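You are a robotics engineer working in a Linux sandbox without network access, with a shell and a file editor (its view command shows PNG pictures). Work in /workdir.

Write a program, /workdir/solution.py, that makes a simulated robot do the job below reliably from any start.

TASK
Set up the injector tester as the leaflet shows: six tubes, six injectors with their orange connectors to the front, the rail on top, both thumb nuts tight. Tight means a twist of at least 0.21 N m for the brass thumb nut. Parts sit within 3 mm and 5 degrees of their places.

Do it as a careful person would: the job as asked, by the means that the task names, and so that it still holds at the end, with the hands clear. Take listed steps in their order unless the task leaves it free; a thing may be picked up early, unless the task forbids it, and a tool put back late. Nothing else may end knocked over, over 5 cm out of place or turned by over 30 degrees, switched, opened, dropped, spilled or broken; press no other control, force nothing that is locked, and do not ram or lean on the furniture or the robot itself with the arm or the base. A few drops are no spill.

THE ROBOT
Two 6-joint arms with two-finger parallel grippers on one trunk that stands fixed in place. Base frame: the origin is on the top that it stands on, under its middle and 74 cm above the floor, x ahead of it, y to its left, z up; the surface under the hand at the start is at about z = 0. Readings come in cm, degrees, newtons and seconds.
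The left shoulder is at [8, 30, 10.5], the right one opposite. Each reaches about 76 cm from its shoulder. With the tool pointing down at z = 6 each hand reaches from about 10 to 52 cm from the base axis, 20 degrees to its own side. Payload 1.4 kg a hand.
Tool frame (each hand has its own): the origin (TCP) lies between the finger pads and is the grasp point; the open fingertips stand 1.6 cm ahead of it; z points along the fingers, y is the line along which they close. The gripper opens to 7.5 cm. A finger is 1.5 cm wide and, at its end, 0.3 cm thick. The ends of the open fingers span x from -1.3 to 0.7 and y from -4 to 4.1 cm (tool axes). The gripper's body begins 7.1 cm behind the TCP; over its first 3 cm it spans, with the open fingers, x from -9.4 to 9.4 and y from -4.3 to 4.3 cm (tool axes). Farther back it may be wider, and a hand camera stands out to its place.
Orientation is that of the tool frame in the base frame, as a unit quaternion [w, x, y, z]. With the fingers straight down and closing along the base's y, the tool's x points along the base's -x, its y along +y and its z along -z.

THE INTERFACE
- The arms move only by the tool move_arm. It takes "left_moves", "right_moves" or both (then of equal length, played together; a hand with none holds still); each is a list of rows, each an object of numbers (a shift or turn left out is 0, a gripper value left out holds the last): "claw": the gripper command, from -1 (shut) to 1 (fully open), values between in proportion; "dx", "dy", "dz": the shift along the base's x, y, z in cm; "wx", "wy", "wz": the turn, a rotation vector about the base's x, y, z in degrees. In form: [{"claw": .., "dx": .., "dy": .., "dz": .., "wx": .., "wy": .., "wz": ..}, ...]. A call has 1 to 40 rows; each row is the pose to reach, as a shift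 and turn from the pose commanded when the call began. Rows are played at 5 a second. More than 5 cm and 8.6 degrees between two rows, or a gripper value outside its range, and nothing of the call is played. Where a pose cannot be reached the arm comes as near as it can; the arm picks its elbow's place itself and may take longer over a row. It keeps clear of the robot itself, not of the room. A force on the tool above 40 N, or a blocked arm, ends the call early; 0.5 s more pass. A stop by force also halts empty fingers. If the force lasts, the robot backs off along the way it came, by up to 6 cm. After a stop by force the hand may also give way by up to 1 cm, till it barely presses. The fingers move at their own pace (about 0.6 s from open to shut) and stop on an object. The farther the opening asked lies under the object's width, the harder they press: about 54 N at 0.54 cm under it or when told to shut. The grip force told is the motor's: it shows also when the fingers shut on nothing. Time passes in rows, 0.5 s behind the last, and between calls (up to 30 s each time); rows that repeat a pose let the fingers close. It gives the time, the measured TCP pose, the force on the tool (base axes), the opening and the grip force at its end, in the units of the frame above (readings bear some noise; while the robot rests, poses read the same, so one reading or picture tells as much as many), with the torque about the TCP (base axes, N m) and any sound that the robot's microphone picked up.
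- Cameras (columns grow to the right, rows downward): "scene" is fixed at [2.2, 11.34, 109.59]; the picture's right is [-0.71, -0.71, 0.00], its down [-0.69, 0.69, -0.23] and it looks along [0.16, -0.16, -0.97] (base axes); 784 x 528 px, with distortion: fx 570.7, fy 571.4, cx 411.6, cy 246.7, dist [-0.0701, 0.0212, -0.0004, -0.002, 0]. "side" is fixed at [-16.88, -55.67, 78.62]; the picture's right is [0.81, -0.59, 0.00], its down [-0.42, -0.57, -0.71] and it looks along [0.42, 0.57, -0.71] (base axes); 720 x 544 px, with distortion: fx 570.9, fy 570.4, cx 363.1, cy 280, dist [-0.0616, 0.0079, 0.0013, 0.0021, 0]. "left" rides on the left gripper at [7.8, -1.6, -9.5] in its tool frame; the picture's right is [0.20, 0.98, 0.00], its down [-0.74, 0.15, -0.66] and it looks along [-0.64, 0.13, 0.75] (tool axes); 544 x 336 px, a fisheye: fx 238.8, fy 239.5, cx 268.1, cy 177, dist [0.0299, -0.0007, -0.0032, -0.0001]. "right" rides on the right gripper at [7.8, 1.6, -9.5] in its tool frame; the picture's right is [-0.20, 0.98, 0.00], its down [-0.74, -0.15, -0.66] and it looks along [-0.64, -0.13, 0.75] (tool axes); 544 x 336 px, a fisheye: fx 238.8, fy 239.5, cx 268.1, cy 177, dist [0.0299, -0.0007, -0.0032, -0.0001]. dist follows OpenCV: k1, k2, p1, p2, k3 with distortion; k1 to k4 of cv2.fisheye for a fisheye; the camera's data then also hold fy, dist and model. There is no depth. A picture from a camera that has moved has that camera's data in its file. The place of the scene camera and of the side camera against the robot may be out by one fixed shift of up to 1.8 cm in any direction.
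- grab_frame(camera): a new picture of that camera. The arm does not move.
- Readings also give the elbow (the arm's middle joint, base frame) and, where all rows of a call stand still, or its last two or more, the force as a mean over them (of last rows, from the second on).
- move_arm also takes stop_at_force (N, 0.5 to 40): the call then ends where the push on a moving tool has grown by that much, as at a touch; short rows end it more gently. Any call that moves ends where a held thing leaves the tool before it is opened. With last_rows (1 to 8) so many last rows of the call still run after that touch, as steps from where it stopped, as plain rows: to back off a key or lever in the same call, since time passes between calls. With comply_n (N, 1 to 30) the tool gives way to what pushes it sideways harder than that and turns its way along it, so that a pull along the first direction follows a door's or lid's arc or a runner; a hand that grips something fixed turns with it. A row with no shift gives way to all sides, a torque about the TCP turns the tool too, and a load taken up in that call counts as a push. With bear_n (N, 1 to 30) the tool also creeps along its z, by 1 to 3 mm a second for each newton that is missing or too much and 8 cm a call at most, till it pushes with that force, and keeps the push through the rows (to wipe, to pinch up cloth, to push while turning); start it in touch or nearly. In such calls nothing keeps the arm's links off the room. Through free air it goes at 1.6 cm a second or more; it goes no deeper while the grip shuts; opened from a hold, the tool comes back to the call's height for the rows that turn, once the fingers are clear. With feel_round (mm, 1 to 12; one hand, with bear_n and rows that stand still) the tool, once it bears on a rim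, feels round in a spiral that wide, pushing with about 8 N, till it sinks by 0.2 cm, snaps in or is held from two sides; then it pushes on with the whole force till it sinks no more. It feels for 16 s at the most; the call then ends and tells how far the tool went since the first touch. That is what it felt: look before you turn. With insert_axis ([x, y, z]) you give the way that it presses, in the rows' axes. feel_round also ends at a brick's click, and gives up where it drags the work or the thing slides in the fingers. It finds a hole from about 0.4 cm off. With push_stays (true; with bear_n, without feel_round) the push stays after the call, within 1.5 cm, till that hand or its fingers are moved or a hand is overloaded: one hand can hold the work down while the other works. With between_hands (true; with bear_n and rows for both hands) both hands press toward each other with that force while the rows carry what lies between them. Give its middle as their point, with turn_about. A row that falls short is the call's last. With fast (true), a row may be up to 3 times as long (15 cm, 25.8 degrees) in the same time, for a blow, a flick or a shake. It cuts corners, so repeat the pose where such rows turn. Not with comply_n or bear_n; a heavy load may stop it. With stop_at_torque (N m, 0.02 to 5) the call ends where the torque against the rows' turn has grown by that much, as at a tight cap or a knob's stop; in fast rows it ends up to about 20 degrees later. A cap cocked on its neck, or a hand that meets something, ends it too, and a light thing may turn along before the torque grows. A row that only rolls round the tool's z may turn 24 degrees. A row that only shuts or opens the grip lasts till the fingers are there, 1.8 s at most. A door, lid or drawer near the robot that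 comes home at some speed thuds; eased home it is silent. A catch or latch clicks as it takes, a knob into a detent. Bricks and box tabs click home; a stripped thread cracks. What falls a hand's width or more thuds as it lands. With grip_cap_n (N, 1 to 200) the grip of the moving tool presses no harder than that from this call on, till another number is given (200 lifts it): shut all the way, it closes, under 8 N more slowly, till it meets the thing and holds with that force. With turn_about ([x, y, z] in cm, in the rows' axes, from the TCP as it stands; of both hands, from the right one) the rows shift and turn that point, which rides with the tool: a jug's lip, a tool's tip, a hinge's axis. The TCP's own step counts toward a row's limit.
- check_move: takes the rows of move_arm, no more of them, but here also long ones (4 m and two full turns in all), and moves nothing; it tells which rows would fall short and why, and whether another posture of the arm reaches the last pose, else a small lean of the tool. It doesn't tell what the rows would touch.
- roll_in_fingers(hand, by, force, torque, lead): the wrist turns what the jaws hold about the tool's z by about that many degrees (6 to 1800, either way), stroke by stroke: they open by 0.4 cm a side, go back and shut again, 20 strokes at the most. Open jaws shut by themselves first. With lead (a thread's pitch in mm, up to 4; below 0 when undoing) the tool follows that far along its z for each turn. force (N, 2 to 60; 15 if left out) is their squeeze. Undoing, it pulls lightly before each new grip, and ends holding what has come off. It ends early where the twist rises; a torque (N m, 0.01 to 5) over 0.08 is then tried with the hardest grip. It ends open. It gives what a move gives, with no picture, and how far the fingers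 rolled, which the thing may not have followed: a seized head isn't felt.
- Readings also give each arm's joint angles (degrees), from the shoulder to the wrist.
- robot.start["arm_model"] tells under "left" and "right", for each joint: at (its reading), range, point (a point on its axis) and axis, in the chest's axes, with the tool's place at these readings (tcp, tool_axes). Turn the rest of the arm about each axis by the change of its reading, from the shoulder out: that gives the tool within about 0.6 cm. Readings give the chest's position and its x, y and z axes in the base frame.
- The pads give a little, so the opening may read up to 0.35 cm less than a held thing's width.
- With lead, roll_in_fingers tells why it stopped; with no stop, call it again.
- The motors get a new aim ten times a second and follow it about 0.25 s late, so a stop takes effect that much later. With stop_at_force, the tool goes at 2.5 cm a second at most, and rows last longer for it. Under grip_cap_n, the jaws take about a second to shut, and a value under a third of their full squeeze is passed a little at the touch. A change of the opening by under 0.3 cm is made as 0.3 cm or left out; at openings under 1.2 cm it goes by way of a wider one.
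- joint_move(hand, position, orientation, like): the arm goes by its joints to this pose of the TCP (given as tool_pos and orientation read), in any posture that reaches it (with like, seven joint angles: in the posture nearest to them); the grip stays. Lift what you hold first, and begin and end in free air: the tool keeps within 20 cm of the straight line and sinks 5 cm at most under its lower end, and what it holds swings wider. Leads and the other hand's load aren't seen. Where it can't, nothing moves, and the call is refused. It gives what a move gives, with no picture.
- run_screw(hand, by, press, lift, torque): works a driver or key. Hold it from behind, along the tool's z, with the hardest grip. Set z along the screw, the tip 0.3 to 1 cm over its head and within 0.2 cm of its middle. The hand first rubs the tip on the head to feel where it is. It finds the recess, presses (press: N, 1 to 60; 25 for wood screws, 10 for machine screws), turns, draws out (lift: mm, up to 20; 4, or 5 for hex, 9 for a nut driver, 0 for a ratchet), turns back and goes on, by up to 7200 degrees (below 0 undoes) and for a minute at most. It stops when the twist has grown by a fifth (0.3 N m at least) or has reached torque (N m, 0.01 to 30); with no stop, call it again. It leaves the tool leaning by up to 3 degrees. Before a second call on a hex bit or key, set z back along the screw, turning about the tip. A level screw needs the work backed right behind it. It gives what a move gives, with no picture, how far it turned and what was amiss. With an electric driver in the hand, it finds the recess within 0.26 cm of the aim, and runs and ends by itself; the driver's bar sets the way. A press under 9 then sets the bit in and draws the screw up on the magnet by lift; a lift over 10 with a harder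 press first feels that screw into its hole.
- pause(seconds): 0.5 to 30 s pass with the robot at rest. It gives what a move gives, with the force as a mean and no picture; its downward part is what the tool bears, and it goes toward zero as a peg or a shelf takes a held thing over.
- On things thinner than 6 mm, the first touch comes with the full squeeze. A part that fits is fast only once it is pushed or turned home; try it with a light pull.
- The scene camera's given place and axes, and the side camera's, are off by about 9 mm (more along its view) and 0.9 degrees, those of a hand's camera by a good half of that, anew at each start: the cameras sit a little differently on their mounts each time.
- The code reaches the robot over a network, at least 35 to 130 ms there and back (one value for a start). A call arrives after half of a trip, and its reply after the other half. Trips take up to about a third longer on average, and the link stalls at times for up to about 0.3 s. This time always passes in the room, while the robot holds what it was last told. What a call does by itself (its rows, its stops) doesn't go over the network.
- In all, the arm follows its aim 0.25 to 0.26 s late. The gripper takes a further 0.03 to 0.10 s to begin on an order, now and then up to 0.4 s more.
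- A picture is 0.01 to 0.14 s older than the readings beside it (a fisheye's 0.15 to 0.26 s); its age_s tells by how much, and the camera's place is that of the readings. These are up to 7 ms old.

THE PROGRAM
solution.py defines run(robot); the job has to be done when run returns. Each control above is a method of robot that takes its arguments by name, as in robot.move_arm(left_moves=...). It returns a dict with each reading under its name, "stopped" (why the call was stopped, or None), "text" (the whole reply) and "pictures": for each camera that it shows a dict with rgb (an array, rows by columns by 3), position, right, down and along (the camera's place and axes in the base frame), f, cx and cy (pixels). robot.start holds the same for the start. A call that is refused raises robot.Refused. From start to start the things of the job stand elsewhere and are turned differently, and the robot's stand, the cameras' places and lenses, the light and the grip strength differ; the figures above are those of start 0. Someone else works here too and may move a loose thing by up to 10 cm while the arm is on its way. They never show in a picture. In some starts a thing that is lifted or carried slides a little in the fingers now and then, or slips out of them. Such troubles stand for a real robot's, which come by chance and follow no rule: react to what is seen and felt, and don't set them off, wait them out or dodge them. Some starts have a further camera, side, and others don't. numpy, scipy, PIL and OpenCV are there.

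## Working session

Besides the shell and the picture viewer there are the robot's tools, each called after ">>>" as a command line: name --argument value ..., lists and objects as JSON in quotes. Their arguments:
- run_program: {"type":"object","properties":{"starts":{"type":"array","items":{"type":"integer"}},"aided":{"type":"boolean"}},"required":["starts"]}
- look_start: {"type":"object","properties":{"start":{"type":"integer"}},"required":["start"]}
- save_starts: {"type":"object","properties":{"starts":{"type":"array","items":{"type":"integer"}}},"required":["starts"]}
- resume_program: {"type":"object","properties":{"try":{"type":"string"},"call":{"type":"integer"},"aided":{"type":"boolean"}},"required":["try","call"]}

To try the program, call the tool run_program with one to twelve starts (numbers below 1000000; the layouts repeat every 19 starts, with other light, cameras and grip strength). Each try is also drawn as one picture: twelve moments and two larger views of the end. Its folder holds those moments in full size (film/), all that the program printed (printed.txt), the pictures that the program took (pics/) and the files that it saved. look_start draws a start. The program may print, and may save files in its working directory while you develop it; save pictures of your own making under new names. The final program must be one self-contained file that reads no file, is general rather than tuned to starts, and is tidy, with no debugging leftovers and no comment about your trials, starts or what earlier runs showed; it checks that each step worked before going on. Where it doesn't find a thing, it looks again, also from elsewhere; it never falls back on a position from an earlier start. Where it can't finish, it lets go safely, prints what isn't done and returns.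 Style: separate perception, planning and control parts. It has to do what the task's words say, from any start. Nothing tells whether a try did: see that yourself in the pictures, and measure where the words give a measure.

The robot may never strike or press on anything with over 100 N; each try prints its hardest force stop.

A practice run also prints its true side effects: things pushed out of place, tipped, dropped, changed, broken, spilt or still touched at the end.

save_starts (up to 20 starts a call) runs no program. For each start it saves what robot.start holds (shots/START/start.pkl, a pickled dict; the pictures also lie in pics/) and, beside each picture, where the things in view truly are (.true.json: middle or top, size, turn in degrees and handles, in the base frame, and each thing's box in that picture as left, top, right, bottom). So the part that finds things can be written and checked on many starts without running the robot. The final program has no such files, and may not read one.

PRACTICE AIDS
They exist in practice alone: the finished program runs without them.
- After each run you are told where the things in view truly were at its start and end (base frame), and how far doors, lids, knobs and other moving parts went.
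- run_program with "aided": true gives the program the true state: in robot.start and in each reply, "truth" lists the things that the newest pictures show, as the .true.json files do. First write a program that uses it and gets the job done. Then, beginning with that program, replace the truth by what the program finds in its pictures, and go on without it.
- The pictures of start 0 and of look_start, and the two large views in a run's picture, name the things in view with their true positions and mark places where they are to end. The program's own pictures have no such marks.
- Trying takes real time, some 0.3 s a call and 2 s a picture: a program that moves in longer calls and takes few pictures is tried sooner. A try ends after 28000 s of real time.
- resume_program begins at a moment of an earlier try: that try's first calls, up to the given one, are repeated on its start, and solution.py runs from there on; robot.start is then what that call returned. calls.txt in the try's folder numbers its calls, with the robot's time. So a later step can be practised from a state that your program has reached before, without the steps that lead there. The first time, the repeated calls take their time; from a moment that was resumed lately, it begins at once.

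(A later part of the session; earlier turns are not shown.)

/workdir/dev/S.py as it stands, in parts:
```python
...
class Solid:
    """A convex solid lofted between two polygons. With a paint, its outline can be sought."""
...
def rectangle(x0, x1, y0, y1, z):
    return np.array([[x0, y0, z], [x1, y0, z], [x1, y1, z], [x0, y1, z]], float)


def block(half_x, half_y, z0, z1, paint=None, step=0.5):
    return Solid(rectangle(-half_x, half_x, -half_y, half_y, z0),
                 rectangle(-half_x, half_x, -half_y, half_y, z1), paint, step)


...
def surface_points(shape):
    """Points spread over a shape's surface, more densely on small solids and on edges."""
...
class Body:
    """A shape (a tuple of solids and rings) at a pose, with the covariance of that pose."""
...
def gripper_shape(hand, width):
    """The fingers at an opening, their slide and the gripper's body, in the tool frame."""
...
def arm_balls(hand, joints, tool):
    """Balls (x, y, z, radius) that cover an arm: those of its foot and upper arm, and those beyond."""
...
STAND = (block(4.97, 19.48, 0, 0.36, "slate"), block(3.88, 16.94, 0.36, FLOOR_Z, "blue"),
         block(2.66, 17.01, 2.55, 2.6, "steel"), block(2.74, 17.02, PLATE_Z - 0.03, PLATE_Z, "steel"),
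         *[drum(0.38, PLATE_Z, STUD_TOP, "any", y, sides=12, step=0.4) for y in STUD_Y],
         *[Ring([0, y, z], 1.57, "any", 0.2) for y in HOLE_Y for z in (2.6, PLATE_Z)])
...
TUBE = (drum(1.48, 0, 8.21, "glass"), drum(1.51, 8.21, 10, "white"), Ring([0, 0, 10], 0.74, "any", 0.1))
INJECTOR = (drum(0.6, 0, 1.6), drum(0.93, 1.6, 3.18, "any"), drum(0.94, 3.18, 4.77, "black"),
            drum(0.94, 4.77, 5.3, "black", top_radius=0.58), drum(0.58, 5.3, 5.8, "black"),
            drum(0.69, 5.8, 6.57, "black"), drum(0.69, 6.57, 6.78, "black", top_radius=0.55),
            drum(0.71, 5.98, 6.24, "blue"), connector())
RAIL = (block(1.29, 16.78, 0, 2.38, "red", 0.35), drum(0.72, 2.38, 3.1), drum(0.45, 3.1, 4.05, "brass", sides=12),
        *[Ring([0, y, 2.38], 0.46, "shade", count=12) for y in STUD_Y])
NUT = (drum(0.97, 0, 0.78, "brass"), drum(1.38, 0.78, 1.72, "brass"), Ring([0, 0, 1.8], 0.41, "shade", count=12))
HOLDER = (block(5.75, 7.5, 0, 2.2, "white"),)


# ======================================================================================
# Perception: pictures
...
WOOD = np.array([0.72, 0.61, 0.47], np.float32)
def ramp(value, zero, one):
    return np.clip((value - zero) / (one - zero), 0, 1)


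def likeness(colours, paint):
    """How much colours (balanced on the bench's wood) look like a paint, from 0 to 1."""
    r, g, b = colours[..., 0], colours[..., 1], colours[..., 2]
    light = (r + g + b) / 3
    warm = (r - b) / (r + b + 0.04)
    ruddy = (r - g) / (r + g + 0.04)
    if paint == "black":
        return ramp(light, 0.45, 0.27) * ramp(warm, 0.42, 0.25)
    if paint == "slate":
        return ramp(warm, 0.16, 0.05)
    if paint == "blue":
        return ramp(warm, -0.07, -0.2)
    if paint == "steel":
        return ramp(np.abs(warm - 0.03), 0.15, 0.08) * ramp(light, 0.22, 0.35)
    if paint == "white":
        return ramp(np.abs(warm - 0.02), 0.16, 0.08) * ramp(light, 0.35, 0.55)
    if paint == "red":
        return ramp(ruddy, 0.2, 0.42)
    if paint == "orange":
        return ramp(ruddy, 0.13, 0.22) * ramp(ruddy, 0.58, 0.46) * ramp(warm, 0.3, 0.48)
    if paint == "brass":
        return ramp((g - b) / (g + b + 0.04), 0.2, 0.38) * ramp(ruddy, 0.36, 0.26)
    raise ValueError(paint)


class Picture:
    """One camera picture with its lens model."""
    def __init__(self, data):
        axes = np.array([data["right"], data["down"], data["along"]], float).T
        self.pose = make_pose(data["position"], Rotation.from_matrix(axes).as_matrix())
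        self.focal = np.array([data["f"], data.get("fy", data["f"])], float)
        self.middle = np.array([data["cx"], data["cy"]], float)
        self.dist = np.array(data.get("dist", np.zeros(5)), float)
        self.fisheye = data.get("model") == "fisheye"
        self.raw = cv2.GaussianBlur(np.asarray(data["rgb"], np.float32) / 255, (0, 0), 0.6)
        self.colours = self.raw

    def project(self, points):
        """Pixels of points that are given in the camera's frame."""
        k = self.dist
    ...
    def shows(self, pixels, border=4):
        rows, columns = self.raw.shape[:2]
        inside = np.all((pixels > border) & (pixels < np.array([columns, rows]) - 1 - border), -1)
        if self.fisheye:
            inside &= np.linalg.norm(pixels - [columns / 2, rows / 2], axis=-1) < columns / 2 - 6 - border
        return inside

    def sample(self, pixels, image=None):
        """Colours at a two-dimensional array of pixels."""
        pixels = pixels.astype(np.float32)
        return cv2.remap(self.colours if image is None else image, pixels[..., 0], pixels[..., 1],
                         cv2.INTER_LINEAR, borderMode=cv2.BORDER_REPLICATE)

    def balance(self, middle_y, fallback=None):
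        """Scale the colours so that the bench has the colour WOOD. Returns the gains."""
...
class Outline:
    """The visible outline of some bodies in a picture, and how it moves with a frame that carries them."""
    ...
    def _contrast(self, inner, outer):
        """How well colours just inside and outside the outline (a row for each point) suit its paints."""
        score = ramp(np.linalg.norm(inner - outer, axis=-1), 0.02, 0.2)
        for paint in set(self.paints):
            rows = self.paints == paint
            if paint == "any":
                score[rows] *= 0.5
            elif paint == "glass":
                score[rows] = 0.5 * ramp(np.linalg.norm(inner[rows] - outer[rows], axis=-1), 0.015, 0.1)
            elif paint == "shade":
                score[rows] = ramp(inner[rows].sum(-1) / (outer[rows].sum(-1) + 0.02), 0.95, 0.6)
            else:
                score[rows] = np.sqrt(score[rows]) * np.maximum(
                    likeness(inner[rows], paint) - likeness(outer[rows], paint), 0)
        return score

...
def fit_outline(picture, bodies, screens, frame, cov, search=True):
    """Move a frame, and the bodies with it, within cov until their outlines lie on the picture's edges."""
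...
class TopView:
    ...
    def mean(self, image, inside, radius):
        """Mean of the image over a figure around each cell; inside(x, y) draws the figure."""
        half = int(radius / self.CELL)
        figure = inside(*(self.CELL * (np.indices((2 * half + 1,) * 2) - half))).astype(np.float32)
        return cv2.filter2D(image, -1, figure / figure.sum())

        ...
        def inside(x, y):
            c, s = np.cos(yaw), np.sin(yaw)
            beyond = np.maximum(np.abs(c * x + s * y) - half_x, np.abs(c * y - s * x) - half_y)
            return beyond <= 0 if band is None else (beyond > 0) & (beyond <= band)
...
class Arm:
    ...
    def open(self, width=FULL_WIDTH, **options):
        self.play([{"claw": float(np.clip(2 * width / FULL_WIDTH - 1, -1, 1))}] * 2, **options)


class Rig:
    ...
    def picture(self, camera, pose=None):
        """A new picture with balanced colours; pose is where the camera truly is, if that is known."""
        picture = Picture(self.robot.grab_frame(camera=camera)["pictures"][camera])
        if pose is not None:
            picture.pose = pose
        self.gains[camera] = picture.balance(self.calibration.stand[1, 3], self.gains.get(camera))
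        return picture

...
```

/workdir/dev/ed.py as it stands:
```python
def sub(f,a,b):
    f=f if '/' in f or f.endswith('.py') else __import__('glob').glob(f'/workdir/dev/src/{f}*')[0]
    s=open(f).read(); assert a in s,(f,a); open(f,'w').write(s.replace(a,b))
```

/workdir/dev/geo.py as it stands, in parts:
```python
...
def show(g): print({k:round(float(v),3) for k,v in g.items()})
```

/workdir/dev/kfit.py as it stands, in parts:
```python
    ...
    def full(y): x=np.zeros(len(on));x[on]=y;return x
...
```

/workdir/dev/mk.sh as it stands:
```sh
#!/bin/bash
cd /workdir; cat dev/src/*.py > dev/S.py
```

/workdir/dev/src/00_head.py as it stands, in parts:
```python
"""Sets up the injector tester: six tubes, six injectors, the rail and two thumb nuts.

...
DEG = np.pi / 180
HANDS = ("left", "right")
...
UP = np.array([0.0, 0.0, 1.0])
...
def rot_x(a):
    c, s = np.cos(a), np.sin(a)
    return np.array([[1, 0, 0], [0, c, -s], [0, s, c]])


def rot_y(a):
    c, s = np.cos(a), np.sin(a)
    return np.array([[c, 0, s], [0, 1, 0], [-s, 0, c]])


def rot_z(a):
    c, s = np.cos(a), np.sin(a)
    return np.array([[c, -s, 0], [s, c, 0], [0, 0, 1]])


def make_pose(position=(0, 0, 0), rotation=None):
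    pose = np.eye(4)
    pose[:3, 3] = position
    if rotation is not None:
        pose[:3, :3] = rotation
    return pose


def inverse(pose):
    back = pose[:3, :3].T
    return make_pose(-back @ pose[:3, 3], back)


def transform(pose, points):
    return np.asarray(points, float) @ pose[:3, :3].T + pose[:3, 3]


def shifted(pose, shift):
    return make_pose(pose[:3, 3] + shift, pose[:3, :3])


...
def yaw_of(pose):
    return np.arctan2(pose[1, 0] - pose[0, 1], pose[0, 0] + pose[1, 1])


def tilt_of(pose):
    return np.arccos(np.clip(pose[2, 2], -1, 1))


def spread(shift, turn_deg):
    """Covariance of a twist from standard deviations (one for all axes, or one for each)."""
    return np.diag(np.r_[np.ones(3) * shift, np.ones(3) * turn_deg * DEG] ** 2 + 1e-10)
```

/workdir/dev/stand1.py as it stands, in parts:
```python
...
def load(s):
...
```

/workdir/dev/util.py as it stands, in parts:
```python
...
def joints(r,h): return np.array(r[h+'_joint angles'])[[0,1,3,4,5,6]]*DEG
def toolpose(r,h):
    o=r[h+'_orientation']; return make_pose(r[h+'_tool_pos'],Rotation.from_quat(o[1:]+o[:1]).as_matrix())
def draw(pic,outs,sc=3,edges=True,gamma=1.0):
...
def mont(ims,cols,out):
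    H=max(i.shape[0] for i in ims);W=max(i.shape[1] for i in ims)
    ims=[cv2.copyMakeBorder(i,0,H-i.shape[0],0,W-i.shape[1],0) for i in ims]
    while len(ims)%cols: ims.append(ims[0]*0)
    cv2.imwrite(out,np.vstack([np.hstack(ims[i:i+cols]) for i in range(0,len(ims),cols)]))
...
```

View /workdir/v/a.png

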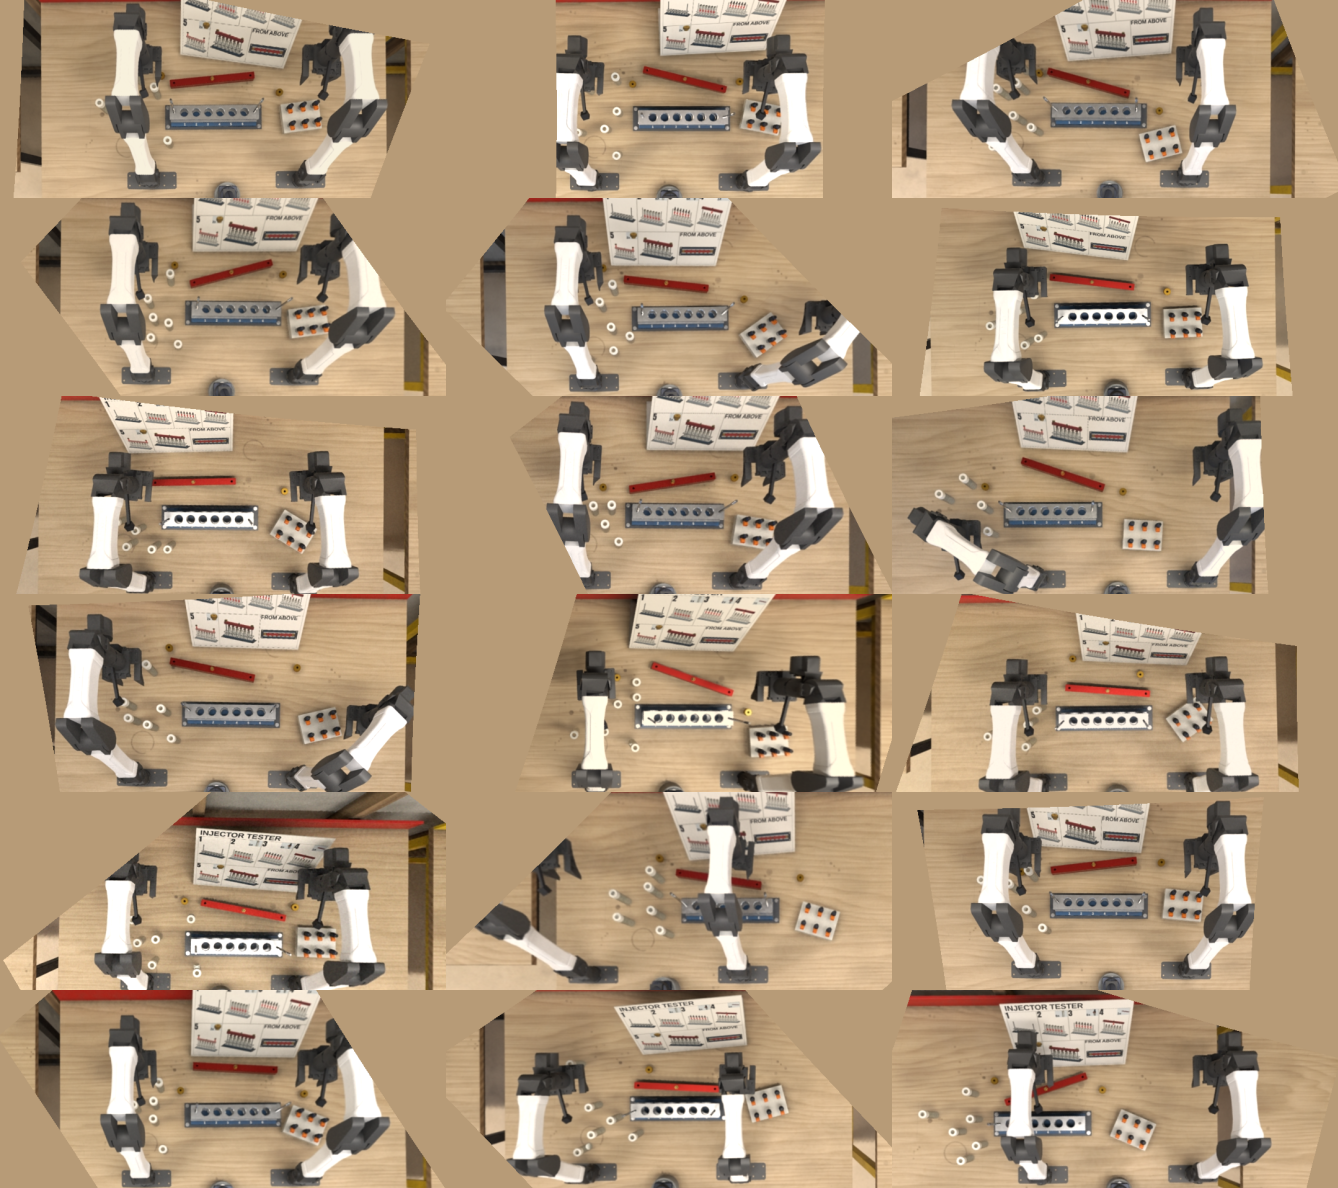

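```bash
cd /workdir/dev; python3 - <<'E'
from ed import sub
sub('26','''HOLDER = (block(5.75, 7.5, 0, 2.2, "white"),)
''','''HOLDER = (block(5.75, 7.5, 0, 2.2, "white"),)
LEAFLET = (Solid(rectangle(0, 0.4, -21, 21, 0), rectangle(13.4, 13.8, -21, 21, 26.5), "white", 1.0),
           Solid(rectangle(1, 19.3, -12, 12, 0), rectangle(11, 11.4, -12, 12, 20), None, 2.0))
''')
sub('30','''    if paint == "red":''','''    if paint == "glass":
        return ramp(warm, 0.195, 0.14) * ramp(light, 0.2, 0.3)
    if paint == "red":''')
sub('30','''        self.colours = self.raw

''','''        self.colours = self.raw
        self.open = np.ones(self.raw.shape[:2], np.uint8)

''')
sub('30','''        return inside

''','''        inside[inside] = self.open[tuple(pixels[inside].astype(int).T[::-1])]
        return inside

    def cover(self, balls):
        """Leave out the part of the picture that some balls (x, y, z, radius) hide."""
        for ball, local in zip(balls, transform(inverse(self.pose), balls[:, :3])):
            if local[2] > max(ball[3], 0.4 * np.hypot(local[0], local[1])):
                radius = ball[3] * self.focal[0] / (np.linalg.norm(local) if self.fisheye else local[2])
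                cv2.circle(self.open, self.project(local).astype(int).tolist(), int(radius), 0, -1)

''')
E
cat > src/55_survey.py <<'E'
# ======================================================================================
# Perception: searching the whole bench
# ======================================================================================

def patch(xs, ys, z):
    return np.array([[x, y, z] for x in xs for y in ys], float)


def circle(radius, z, count=8):
    return np.array([rot_z(2 * np.pi * k / count) @ [radius, 0, z] for k in range(count)])


def on_axis(*heights):
    return np.outer(heights, UP)


class Kind:
    """A kind of thing: its shape, spots of known paint on it, and the poses in which it may rest.

    Around the first group of spots, at the distance halo, that paint should not show.
    """

    def __init__(self, name, shape, spots, halo, rests, number=1):
        self.name, self.shape, self.spots, self.halo, self.rests, self.number = name, shape, spots, halo, rests, number
        self.middle = spots[0][1].mean(0)
        self.size = np.ptp(surface_points(shape), axis=0).max()


def turns(rest, step_deg, first_deg=-180, last_deg=179):
    return [make_pose(rotation=rot_z(DEG * yaw)) @ rest for yaw in range(first_deg, last_deg + 1, step_deg)]


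def lying(height, roll_deg=0):
    return make_pose(height * UP, rot_y(np.pi / 2) @ rot_z(roll_deg * DEG))


UPRIGHT = np.eye(4)
STANDS = Kind("stand", STAND, [("slate", patch(np.linspace(-4.3, 4.3, 4), np.linspace(-18.8, 18.8, 10), 1)),
                               ("blue", patch([-3.4], np.linspace(-16, 16, 12), 2))], 2.0, turns(UPRIGHT, 3, -45, 45))
LEAFLETS = Kind("leaflet", LEAFLET, [("white", np.vstack([patch([z / 2], np.linspace(-20, 20, 12), z)
                                                          for z in (1, 8)]))], 2.2, turns(UPRIGHT, 3, -30, 30))
HOLDERS = Kind("holder", HOLDER, [("white", patch([-5.2, 0, 5.2], np.linspace(-6.9, 6.9, 7), 2))], 3.0,
               turns(UPRIGHT, 6, -90, 89))
TUBES = Kind("tube", TUBE, [("white", np.vstack([circle(1.1, 9.8), circle(1.1, 8.8)])),
                            ("glass", on_axis(1, 2.5, 4, 5.5, 7))], 1.3, [UPRIGHT, *turns(lying(1.5), 10)], 6)
INJECTORS = Kind("injector", INJECTOR, [("orange", patch([-1.5, -2.0], [-0.3, 0.3], 4.4)),
                                        ("black", on_axis(5, 5.8, 6.4))], 1.4,
                 [*turns(make_pose(0.6 * UP), 12), *turns(lying(0.93, 83), 12), *turns(lying(0.93, -83), 12)], 6)
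RAILS = Kind("rail", RAIL, [("red", patch([-0.6, 0.6], np.linspace(-16.2, 16.2, 12), 1.5))], 2.2,
             [*turns(UPRIGHT, 3, -90, 89), *turns(lying(1.29), 3)])
NUTS = Kind("thumb nut", NUT, [("brass", circle(0.9, 1.4))], 1.3,
            [UPRIGHT, make_pose(1.8 * UP, rot_x(np.pi)), *turns(lying(1.38), 30)], 2)


class TopView:
    """A picture redrawn as seen from straight above, in layers that are true to scale at their heights."""

    CELL = 0.35

    def __init__(self, picture, low, high):
        self.picture, self.layers = picture, {}
        self.places = np.stack(np.meshgrid(*map(np.arange, low, high, [self.CELL] * 2), indexing="ij"), -1)

    def layer(self, height, paint):
        if height not in self.layers:
            pixels = self.picture.pixels(np.dstack([self.places, np.full(self.places.shape[:2], height)]))
            self.layers[height] = np.where(self.picture.shows(pixels, 0)[..., None], self.picture.sample(pixels), WOOD)
        if (height, paint) not in self.layers:
            self.layers[height, paint] = likeness(self.layers[height], paint).astype(np.float32)
        return self.layers[height, paint]

    def mean_at(self, points, paint):
        """For each cell, how much the points, counted from there, look like the paint."""
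        size = self.places.shape[1::-1]
        shifts = [np.float32([[1, 0, -round(y / self.CELL)], [0, 1, -round(x / self.CELL)]]) for x, y, _ in points]
        return sum(cv2.warpAffine(self.layer(round(point[2]), paint), shift, size, flags=cv2.INTER_NEAREST)
                   for point, shift in zip(points, shifts)) / len(points)

    def score(self, kind, pose):
        """For each cell, how much a thing at the pose, counted from there, suits the picture."""
        groups = [(paint, transform(pose, points)) for paint, points in kind.spots]
        paint, points = groups[0]
        halo = (points[:, None] + circle(kind.halo, 0, 12)).reshape(-1, 3)
        hull = cv2.convexHull(points[:, :2].astype(np.float32))
        halo = halo[[cv2.pointPolygonTest(hull, tuple(p[:2]), True) < -0.9 * kind.halo for p in halo]]
        halo = halo[np.linspace(0, len(halo) - 1, min(len(halo), 10 + len(points) // 2)).astype(int)]
        return np.prod([self.mean_at(p, c) ** (1 if p is points else 0.5) for c, p in groups]
                       + [1 - self.mean_at(halo, paint)], axis=0)

    def guesses(self, kind, rests, least):
        """For each place that looks like a thing of the kind, its likeliest poses there."""
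        rests = [shifted(rest, -transform(rest, kind.middle) * [1, 1, 0]) for rest in rests]
        scores = np.array([self.score(kind, rest) for rest in rests])
        best = scores.max(0)
        for _ in range(2 * kind.number + 2):
            cell = np.unravel_index(best.argmax(), best.shape)
            if best[cell] < least:
                return
            near = np.linalg.norm(self.places - self.places[cell], axis=-1) < 2 * kind.halo
            best[near] = 0
            local, poses = scores[:, near], {}
            for k in np.argsort(-local.max(1)):
                if local[k].max() > 0.6 * local.max():
                    poses.setdefault(tuple(rests[k][2].round(2)),
                                     shifted(rests[k], [*self.places[near][local[k].argmax()], 0]))
            yield list(poses.values())


def on_bench(pose, shift, turn_deg, rise=0.1, tilt_deg=0.3):
    """Covariance, in its own axes, of the pose of a thing that rests on the bench."""
    back = block_diag(pose[:3, :3].T, pose[:3, :3].T)
    return back @ spread(np.array([shift, shift, rise]), np.array([tilt_deg, tilt_deg, turn_deg])) @ back.T


def fit_body(picture, shape, pose, cov, screens=(), search=True):
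    return fit_outline(picture, [Body(shape, pose)], screens, pose, cov, search)


def find(view, kind, screens, fallen=False, rise=0.1, least=0.3):
    """Matches for the things of a kind that a top view shows; with fallen, also for those that are not upright."""
    rests = [rest for rest in kind.rests if fallen or tilt_of(rest) < 0.1]
    for poses in view.guesses(kind, rests, least):
        matches = [fit_body(view.picture, kind.shape, pose, on_bench(pose, 0.35, 60 / kind.size, rise), screens)
                   for pose in poses]
        yield max(matches, key=lambda match: match.quality)


E
./mk.sh; cat > t_det.py <<'E'
from util import *
import sys
NM={'measuring tube':TUBES,'fuel injector':INJECTORS,'red fuel rail':RAILS,'brass thumb nut':NUTS,'injector holder':HOLDERS}
for s in range(19):
    r=pickle.load(open(f'../shots/{s}/start.pkl','rb'))
    T=json.load(open(f'../shots/{s}/pics/000_scene.true.json'))['things']
    p=Picture(r['pictures']['scene']);p.balance(0);t0=time.time()
    scr=[Body(gripper_shape(h,7.5),toolpose(r,h)) for h in HANDS]
    for h in HANDS: p.cover(np.vstack(arm_balls(h,joints(r,h),toolpose(r,h)))*[1,1,1,1.3])
    v=TopView(p,(0,-80),(75,85));out=[]
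    for k in (STANDS,LEAFLETS,HOLDERS,RAILS,TUBES,INJECTORS,NUTS):
        ms=sorted(find(v,k,scr,rise=1.0),key=lambda m:-m.quality*m.count)
        tr=[np.array(t['centre'][:2]) for t in T if NM.get(t['name']) is k]
        out.append(k.name[:4]+f'{len(tr)}:'+','.join(('' if not tr or min(np.linalg.norm(m.pose[:2,3]-t) for t in tr)<3.5 else '!')+f'{m.quality*100:.0f}/{m.count}' for m in ms[:k.number+1] if m.quality>0))
        if k in (STANDS,LEAFLETS,HOLDERS) and ms: scr.append(Body(k.shape,ms[0].pose))
    print(s,' '.join(out),f'{time.time()-t0:.1f}s')
E
python3 t_det.py
```

```text
0 stan0:82/741,82/741 leaf0:8/114,6/117 hold1:89/73,!45/80 rail1:97/264,67/264 tube6:93/169,90/171,94/122,!40/174,!43/111,!42/113,!35/124 inje6:87/119,84/99,83/100,66/100,!51/95,!30/138,!27/141 thum2:100/49,!39/49,!30/50 2.9s
1 stan0:88/742,88/742 leaf0:20/64,10/97 hold1:59/98,!42/99 rail1:97/264,69/264 tube6:92/165,93/150,72/172,!51/152,!47/131,!41/143,!36/150 inje6:86/118,86/117,85/117,85/117,85/117,!47/139,!39/142 thum2:100/47,!52/50,68/38 2.9s
2 stan0:83/813,82/813 leaf0:6/102,4/74 hold1:!57/114,!26/114 rail1:98/46,52/56 tube6:94/158,91/155,68/171,!57/172,!54/167,91/96,!41/174 inje6:88/129,86/126,88/99,66/85,!31/136,!28/137,!28/136 thum2: 2.4s
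3 stan0:90/743,90/743 leaf0:89/99,15/108 hold1:98/114 rail1:97/264,69/258 tube6:95/173,92/173,!54/150,!50/156,!46/153,!44/153,!46/136 inje6:85/124,84/124,83/125,85/123,81/127,84/122,!45/131 thum2:100/44,!49/49,100/22 2.6s
4 stan0:88/757,87/757 leaf0:28/108,24/88 hold1:80/94,!60/97 rail1:95/264,!69/264 tube6:94/172,91/164,90/166,90/159,!55/148,76/107,!46/173 inje6:87/119,87/119,86/119,87/117,!36/143,!38/133,59/83 thum2:100/50,93/44,!33/49 2.7s
5 stan0:89/743,89/743 leaf0:75/131,17/86 hold1:73/114 rail1:96/264,71/264 tube6:96/170,92/168,92/166,95/156,89/160,!57/144,!47/151 inje6:87/137,86/138,85/138,84/136,83/137,83/136,!30/132 thum2:100/46,!33/49,!24/50 2.7s
6 stan0:88/812,88/812 leaf0:33/66,22/63 hold1:73/102,!54/67 rail1:99/264,77/253 tube6:89/171,97/116,!49/155,!47/154,!47/133,!36/168,!48/122 inje6:83/136,82/130,80/133,81/128,82/126,87/106,!23/145 thum2:100/44,!39/49,!37/49 2.8s
7 stan0:76/814 leaf0:44/91,34/62 hold1:69/96,!2/51 rail1:99/248,75/264 tube6:91/169,90/168,87/158,!58/136,!43/167,!51/128,!43/133 inje6:83/133,83/130,79/128,78/126,79/105,!37/125,!30/136 thum2:100/44,!42/50,!43/49 2.4s
8 stan0:90/747,89/747 leaf0:5/110,3/73 hold1:79/91,!33/103 rail1: tube6:90/163,90/151,!56/152,!36/174,!35/173,!42/146,89/61 inje6:88/117,86/117,86/116,85/116,!40/134,!25/136,38/87 thum2:100/32,100/28,!32/50 2.6s
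9 stan0:92/740,92/740 leaf0:43/88 hold1:100/114,!60/65 rail1:98/264,61/264 tube6:97/172,95/171,93/174,94/170,!53/151,!51/145,!44/169 inje6:85/125,85/123,84/123,87/114,83/115,84/113,!29/140 thum2:100/46,100/44,!35/49 3.0s
10 stan0:84/810,84/810 leaf0:2/102,2/105 hold1:72/114,!32/112 rail1:!24/45 tube6:97/172,90/172,89/168,97/115,!50/107,!38/130,!41/104 inje6:85/115,85/113,84/114,84/114,83/114,84/111,!34/139 thum2:100/48,100/44,!42/45 2.7s
11 stan0: leaf0:31/146,29/146 hold1:!39/114,45/97 rail1:90/207,89/207 tube6:90/164,95/148,80/167,88/133,!51/172,!46/171,!43/157 inje6:80/143,78/144,74/146,75/142,74/138,75/123,!50/145 thum2:86/44,!40/50,!38/50 2.3s
12 stan0: leaf0:30/146,29/146 hold1:75/64,!37/102 rail1:100/97,100/97 tube6:91/171,!50/171,84/95,!59/132,!55/141,!46/150,!43/159 inje6:79/141,78/138,79/137,82/126,!52/125,!32/145,!34/126 thum2:100/44,93/44,!47/49 2.4s
13 stan0: leaf0:73/110,31/146 hold1:79/75,!78/41 rail1:98/264,!75/264 tube6:96/159,91/163,85/163,70/168,!58/156,!47/171,!43/169 inje6:77/137,85/120,85/119,84/117,81/98,!40/125,!35/140 thum2:100/44,98/44,!50/50 2.4s
14 stan0:75/623,75/623 leaf0:21/103,17/115 hold0:95/114,34/90 rail1:99/156,99/155 tube6:97/174,97/172,94/174,92/172,91/174,88/173,!57/173 inje6:84/125,84/121,84/120,83/121,81/117,81/118,!37/144 thum2:100/50,100/44 2.7s
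15 stan0:86/743,86/743 leaf0:19/63,12/95 hold1:91/99,!73/51 rail1:91/264,46/264 tube6:83/167,83/165,!47/162,!43/140,!38/155,!40/129,!35/130 inje6:90/128,88/128,88/124,86/125,86/118,!39/139,!34/137 thum2:100/44 2.8s
16 stan0:78/812,78/812 leaf0:11/111,3/90 hold1:54/93,!37/114 rail1: tube6:90/170,96/151,90/144,69/137,!51/161,!47/158,!45/124 inje6:86/116,85/116,84/116,84/116,83/115,!36/137,64/76 thum2:100/48,!31/49,!29/49 2.5s
17 stan0: leaf0:29/146,28/110 hold1:!55/114,56/98 rail1:98/46,81/37 tube6:95/172,89/171,88/172,89/151,87/137,!54/168,!52/168 inje6:86/148,83/146,79/140,76/143,87/109,!36/109,!55/66 thum2:100/22,!36/44,!30/44 2.1s
18 stan0:78/678,78/678 leaf0:16/83,5/94 hold0:91/114,52/90 rail1:!78/223,!60/237 tube6:94/172,94/172,94/171,91/171,89/171,84/172,!47/166 inje6:83/131,80/128,79/125,84/117,82/120,82/117,!33/126 thum2:100/44,100/44,!53/47 2.5s
```

```bash
cd /workdir/dev; python3 - <<'E'
from ed import sub
sub('55','''            self.layers[height] = np.where(self.picture.shows(pixels, 0)[..., None], self.picture.sample(pixels), WOOD)
        if (height, paint) not in self.layers:
            self.layers[height, paint] = likeness(self.layers[height], paint).astype(np.float32)
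''','''            self.layers[height] = self.picture.shows(pixels, 0), self.picture.sample(pixels)
        if (height, paint) not in self.layers:
            shown, colours = self.layers[height]
            self.layers[height, paint] = np.where(shown, likeness(colours, paint), self.UNSEEN).astype(np.float32)
''')
sub('55','    CELL = 0.35\n','    CELL = 0.35\n    UNSEEN = 0.45\n')
sub('55','''STANDS = Kind("stand", STAND, [("slate", patch(np.linspace(-4.3, 4.3, 4), np.linspace(-18.8, 18.8, 10), 1)),
                               ("blue", patch([-3.4], np.linspace(-16, 16, 12), 2))], 2.0, turns(UPRIGHT, 3, -45, 45))''',
'''STANDS = Kind("stand", STAND, [("slate", patch(np.linspace(-4.3, 4.3, 4), np.linspace(-18.8, 18.8, 10), 1)),
                               ("black", patch([-4.3, 4.3], np.linspace(-17, 17, 10), 1))], 2.0,
              turns(UPRIGHT, 3, -45, 45))''')
sub('55','''for z in (1, 8)]))], 2.2''','''for z in (1, 9, 17, 25)]))], 2.2''')
sub('55','np.linspace(-20, 20, 12), z)','np.linspace(-20.3, 20.3, 8), z)')
sub('55','''            best[near] = 0
''','''            best[np.linalg.norm(self.places - self.places[cell], axis=-1) < (2.6 if kind.number > 1 else 8)] = 0
''')
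E
./mk.sh; cat > t0.py <<'E'
from util import *
ims=[]
for s in range(19):
    r=pickle.load(open(f'../shots/{s}/start.pkl','rb'))
    p=Picture(r['pictures']['scene']);p.balance(0);t0=time.time()
    scr=[Body(gripper_shape(h,7.5),toolpose(r,h)) for h in HANDS]
    for h in HANDS: p.cover(np.vstack(arm_balls(h,joints(r,h),toolpose(r,h)))*[1,1,1,1.3])
    v=TopView(p,(0,-80),(85,85));out=[];B=[]
    for k in (STANDS,LEAFLETS,HOLDERS,RAILS):
        ms=sorted(find(v,k,scr,rise=1.0),key=lambda m:-m.quality*m.count)
        out.append(k.name[:4]+','.join(f'{m.quality*100:.0f}/{m.count}' for m in ms[:2])+(str(np.r_[ms[0].pose[:3,3],yaw_of(ms[0].pose)/DEG].round(0).astype(int).tolist()) if ms else ''))
        if ms: B.append(Body(k.shape,ms[0].pose))
    print(s,*out);p.raw=p.colours*(.6+.4*p.open[...,None]);ims.append(draw(p,[Outline(p,B,scr,np.eye(4))],sc=.6))
mont([ims[i] for i in (0,1,2,6,8,11,12,16,17)],3,'../v/a.png')
E
python3 t0.py
```

```text
0 stan81/741,56/742[30, 0, 0, 2] leaf70/132,12/133[56, 4, 0, 7] hold89/73,37/114[24, -34, 1, 21] rail97/264,62/264[46, 1, 0, -16]
1 stan87/742,57/745[33, 4, -1, 0] leaf100/82,56/64[55, -4, -1, -8] hold59/98,38/114[33, -31, 1, 8] rail97/264,64/244[47, 4, 0, 6]
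2 stan82/813,61/813[32, -5, 0, 0] leaf63/134,21/136[59, -17, 0, 3] hold54/114,49/114[64, -2, 2, 90] rail97/264,62/264[47, -6, 0, -14]
3 stan90/743,59/758[33, 7, -1, -1] leaf89/99,38/90[57, -2, -1, 4] hold98/114,33/114[22, -18, -1, 14] rail97/264,62/264[46, 10, 0, -16]
4 stan88/757,62/743[34, -4, -1, 0] leaf76/123,38/104[59, -9, -1, 0] hold55/114,58/101[63, 5, 1, 0] rail95/264,62/264[49, -3, -1, 15]
5 stan90/743,62/745[31, -5, 0, 1] leaf75/131,32/122[53, 2, 0, 0] hold73/114,41/114[24, -37, 0, 35] rail96/264,62/264[45, 1, 0, -6]
6 stan88/812,63/812[33, 5, 0, 1] leaf100/81,35/117[57, 16, 0, -7] hold73/102,34/114[30, -27, -1, 3] rail99/264,79/214[46, 9, 0, -7]
7 stan76/814,50/815[31, 5, 0, 0] leaf95/82,34/146[57, 17, -1, 1] hold69/96,53/114[25, -28, 0, -31] rail99/248,82/214[45, 12, 0, 1]
8 stan90/747,62/750[31, -2, 2, 0] leaf71/133,16/107[57, -12, 1, 0] hold83/90,52/114[25, -34, 1, -9] rail96/264,65/264[44, -1, 1, 9]
9 stan92/740,64/749[32, 25, 2, 0] leaf100/86,42/89[57, 16, 2, -3] hold100/114,36/114[24, -11, 0, -3] rail98/264,58/264[47, 21, 1, -18]
10 stan83/810,58/808[31, -3, 1, -1] leaf100/82,46/84[58, -9, 1, -2] hold72/114,38/114[26, -38, 1, 13] rail98/264,56/264[48, 4, 1, -12]
11 stan70/818,47/817[30, -6, 0, 0] leaf68/146,27/146[58, -5, -1, -2] hold55/93,40/114[23, -38, 0, -85] rail92/264,79/264[45, -9, 0, -19]
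12 stan70/811,44/809[30, 4, 0, 1] leaf89/94,29/146[52, -8, -1, -2] hold77/69,37/102[29, -30, 0, 36] rail100/264,65/264[41, 3, -1, -4]
13 stan73/820,50/823[19, -4, 1, -1] leaf72/110,43/146[41, -9, -1, -4] hold31/114,27/114[79, -35, -2, -1] rail98/264,74/264[32, -8, 0, -11]
14 stan75/623[32, -25, 1, 0] leaf66/125,5/128[54, -30, 1, 5] hold95/114,29/114[27, -60, 1, -16] rail99/155,38/256[44, -21, 1, -9]
15 stan86/743,61/732[34, 6, 1, 0] leaf97/61,47/79[57, 10, 0, -4] hold91/99,36/114[34, -27, 0, -6] rail91/264,44/264[49, 8, 1, 7]
16 stan78/812,63/809[30, -4, -1, 0] leaf69/130,13/125[53, -8, -1, -1] hold52/114,50/114[79, 5, 1, -1] rail97/264,62/264[48, -5, 0, -3]
17 stan73/800,53/828[32, -4, 0, 0] leaf64/146,27/146[57, -11, 1, 5] hold65/114,83/72[71, -23, 2, 6] rail98/264,41/256[41, -3, -1, -3]
18 stan78/678,53/660[26, 29, 1, 0] leaf68/111,14/125[50, 17, 1, 2] hold91/114,49/114[23, -7, 0, -23] rail48/264,45/264[75, 54, 0, 2]
```

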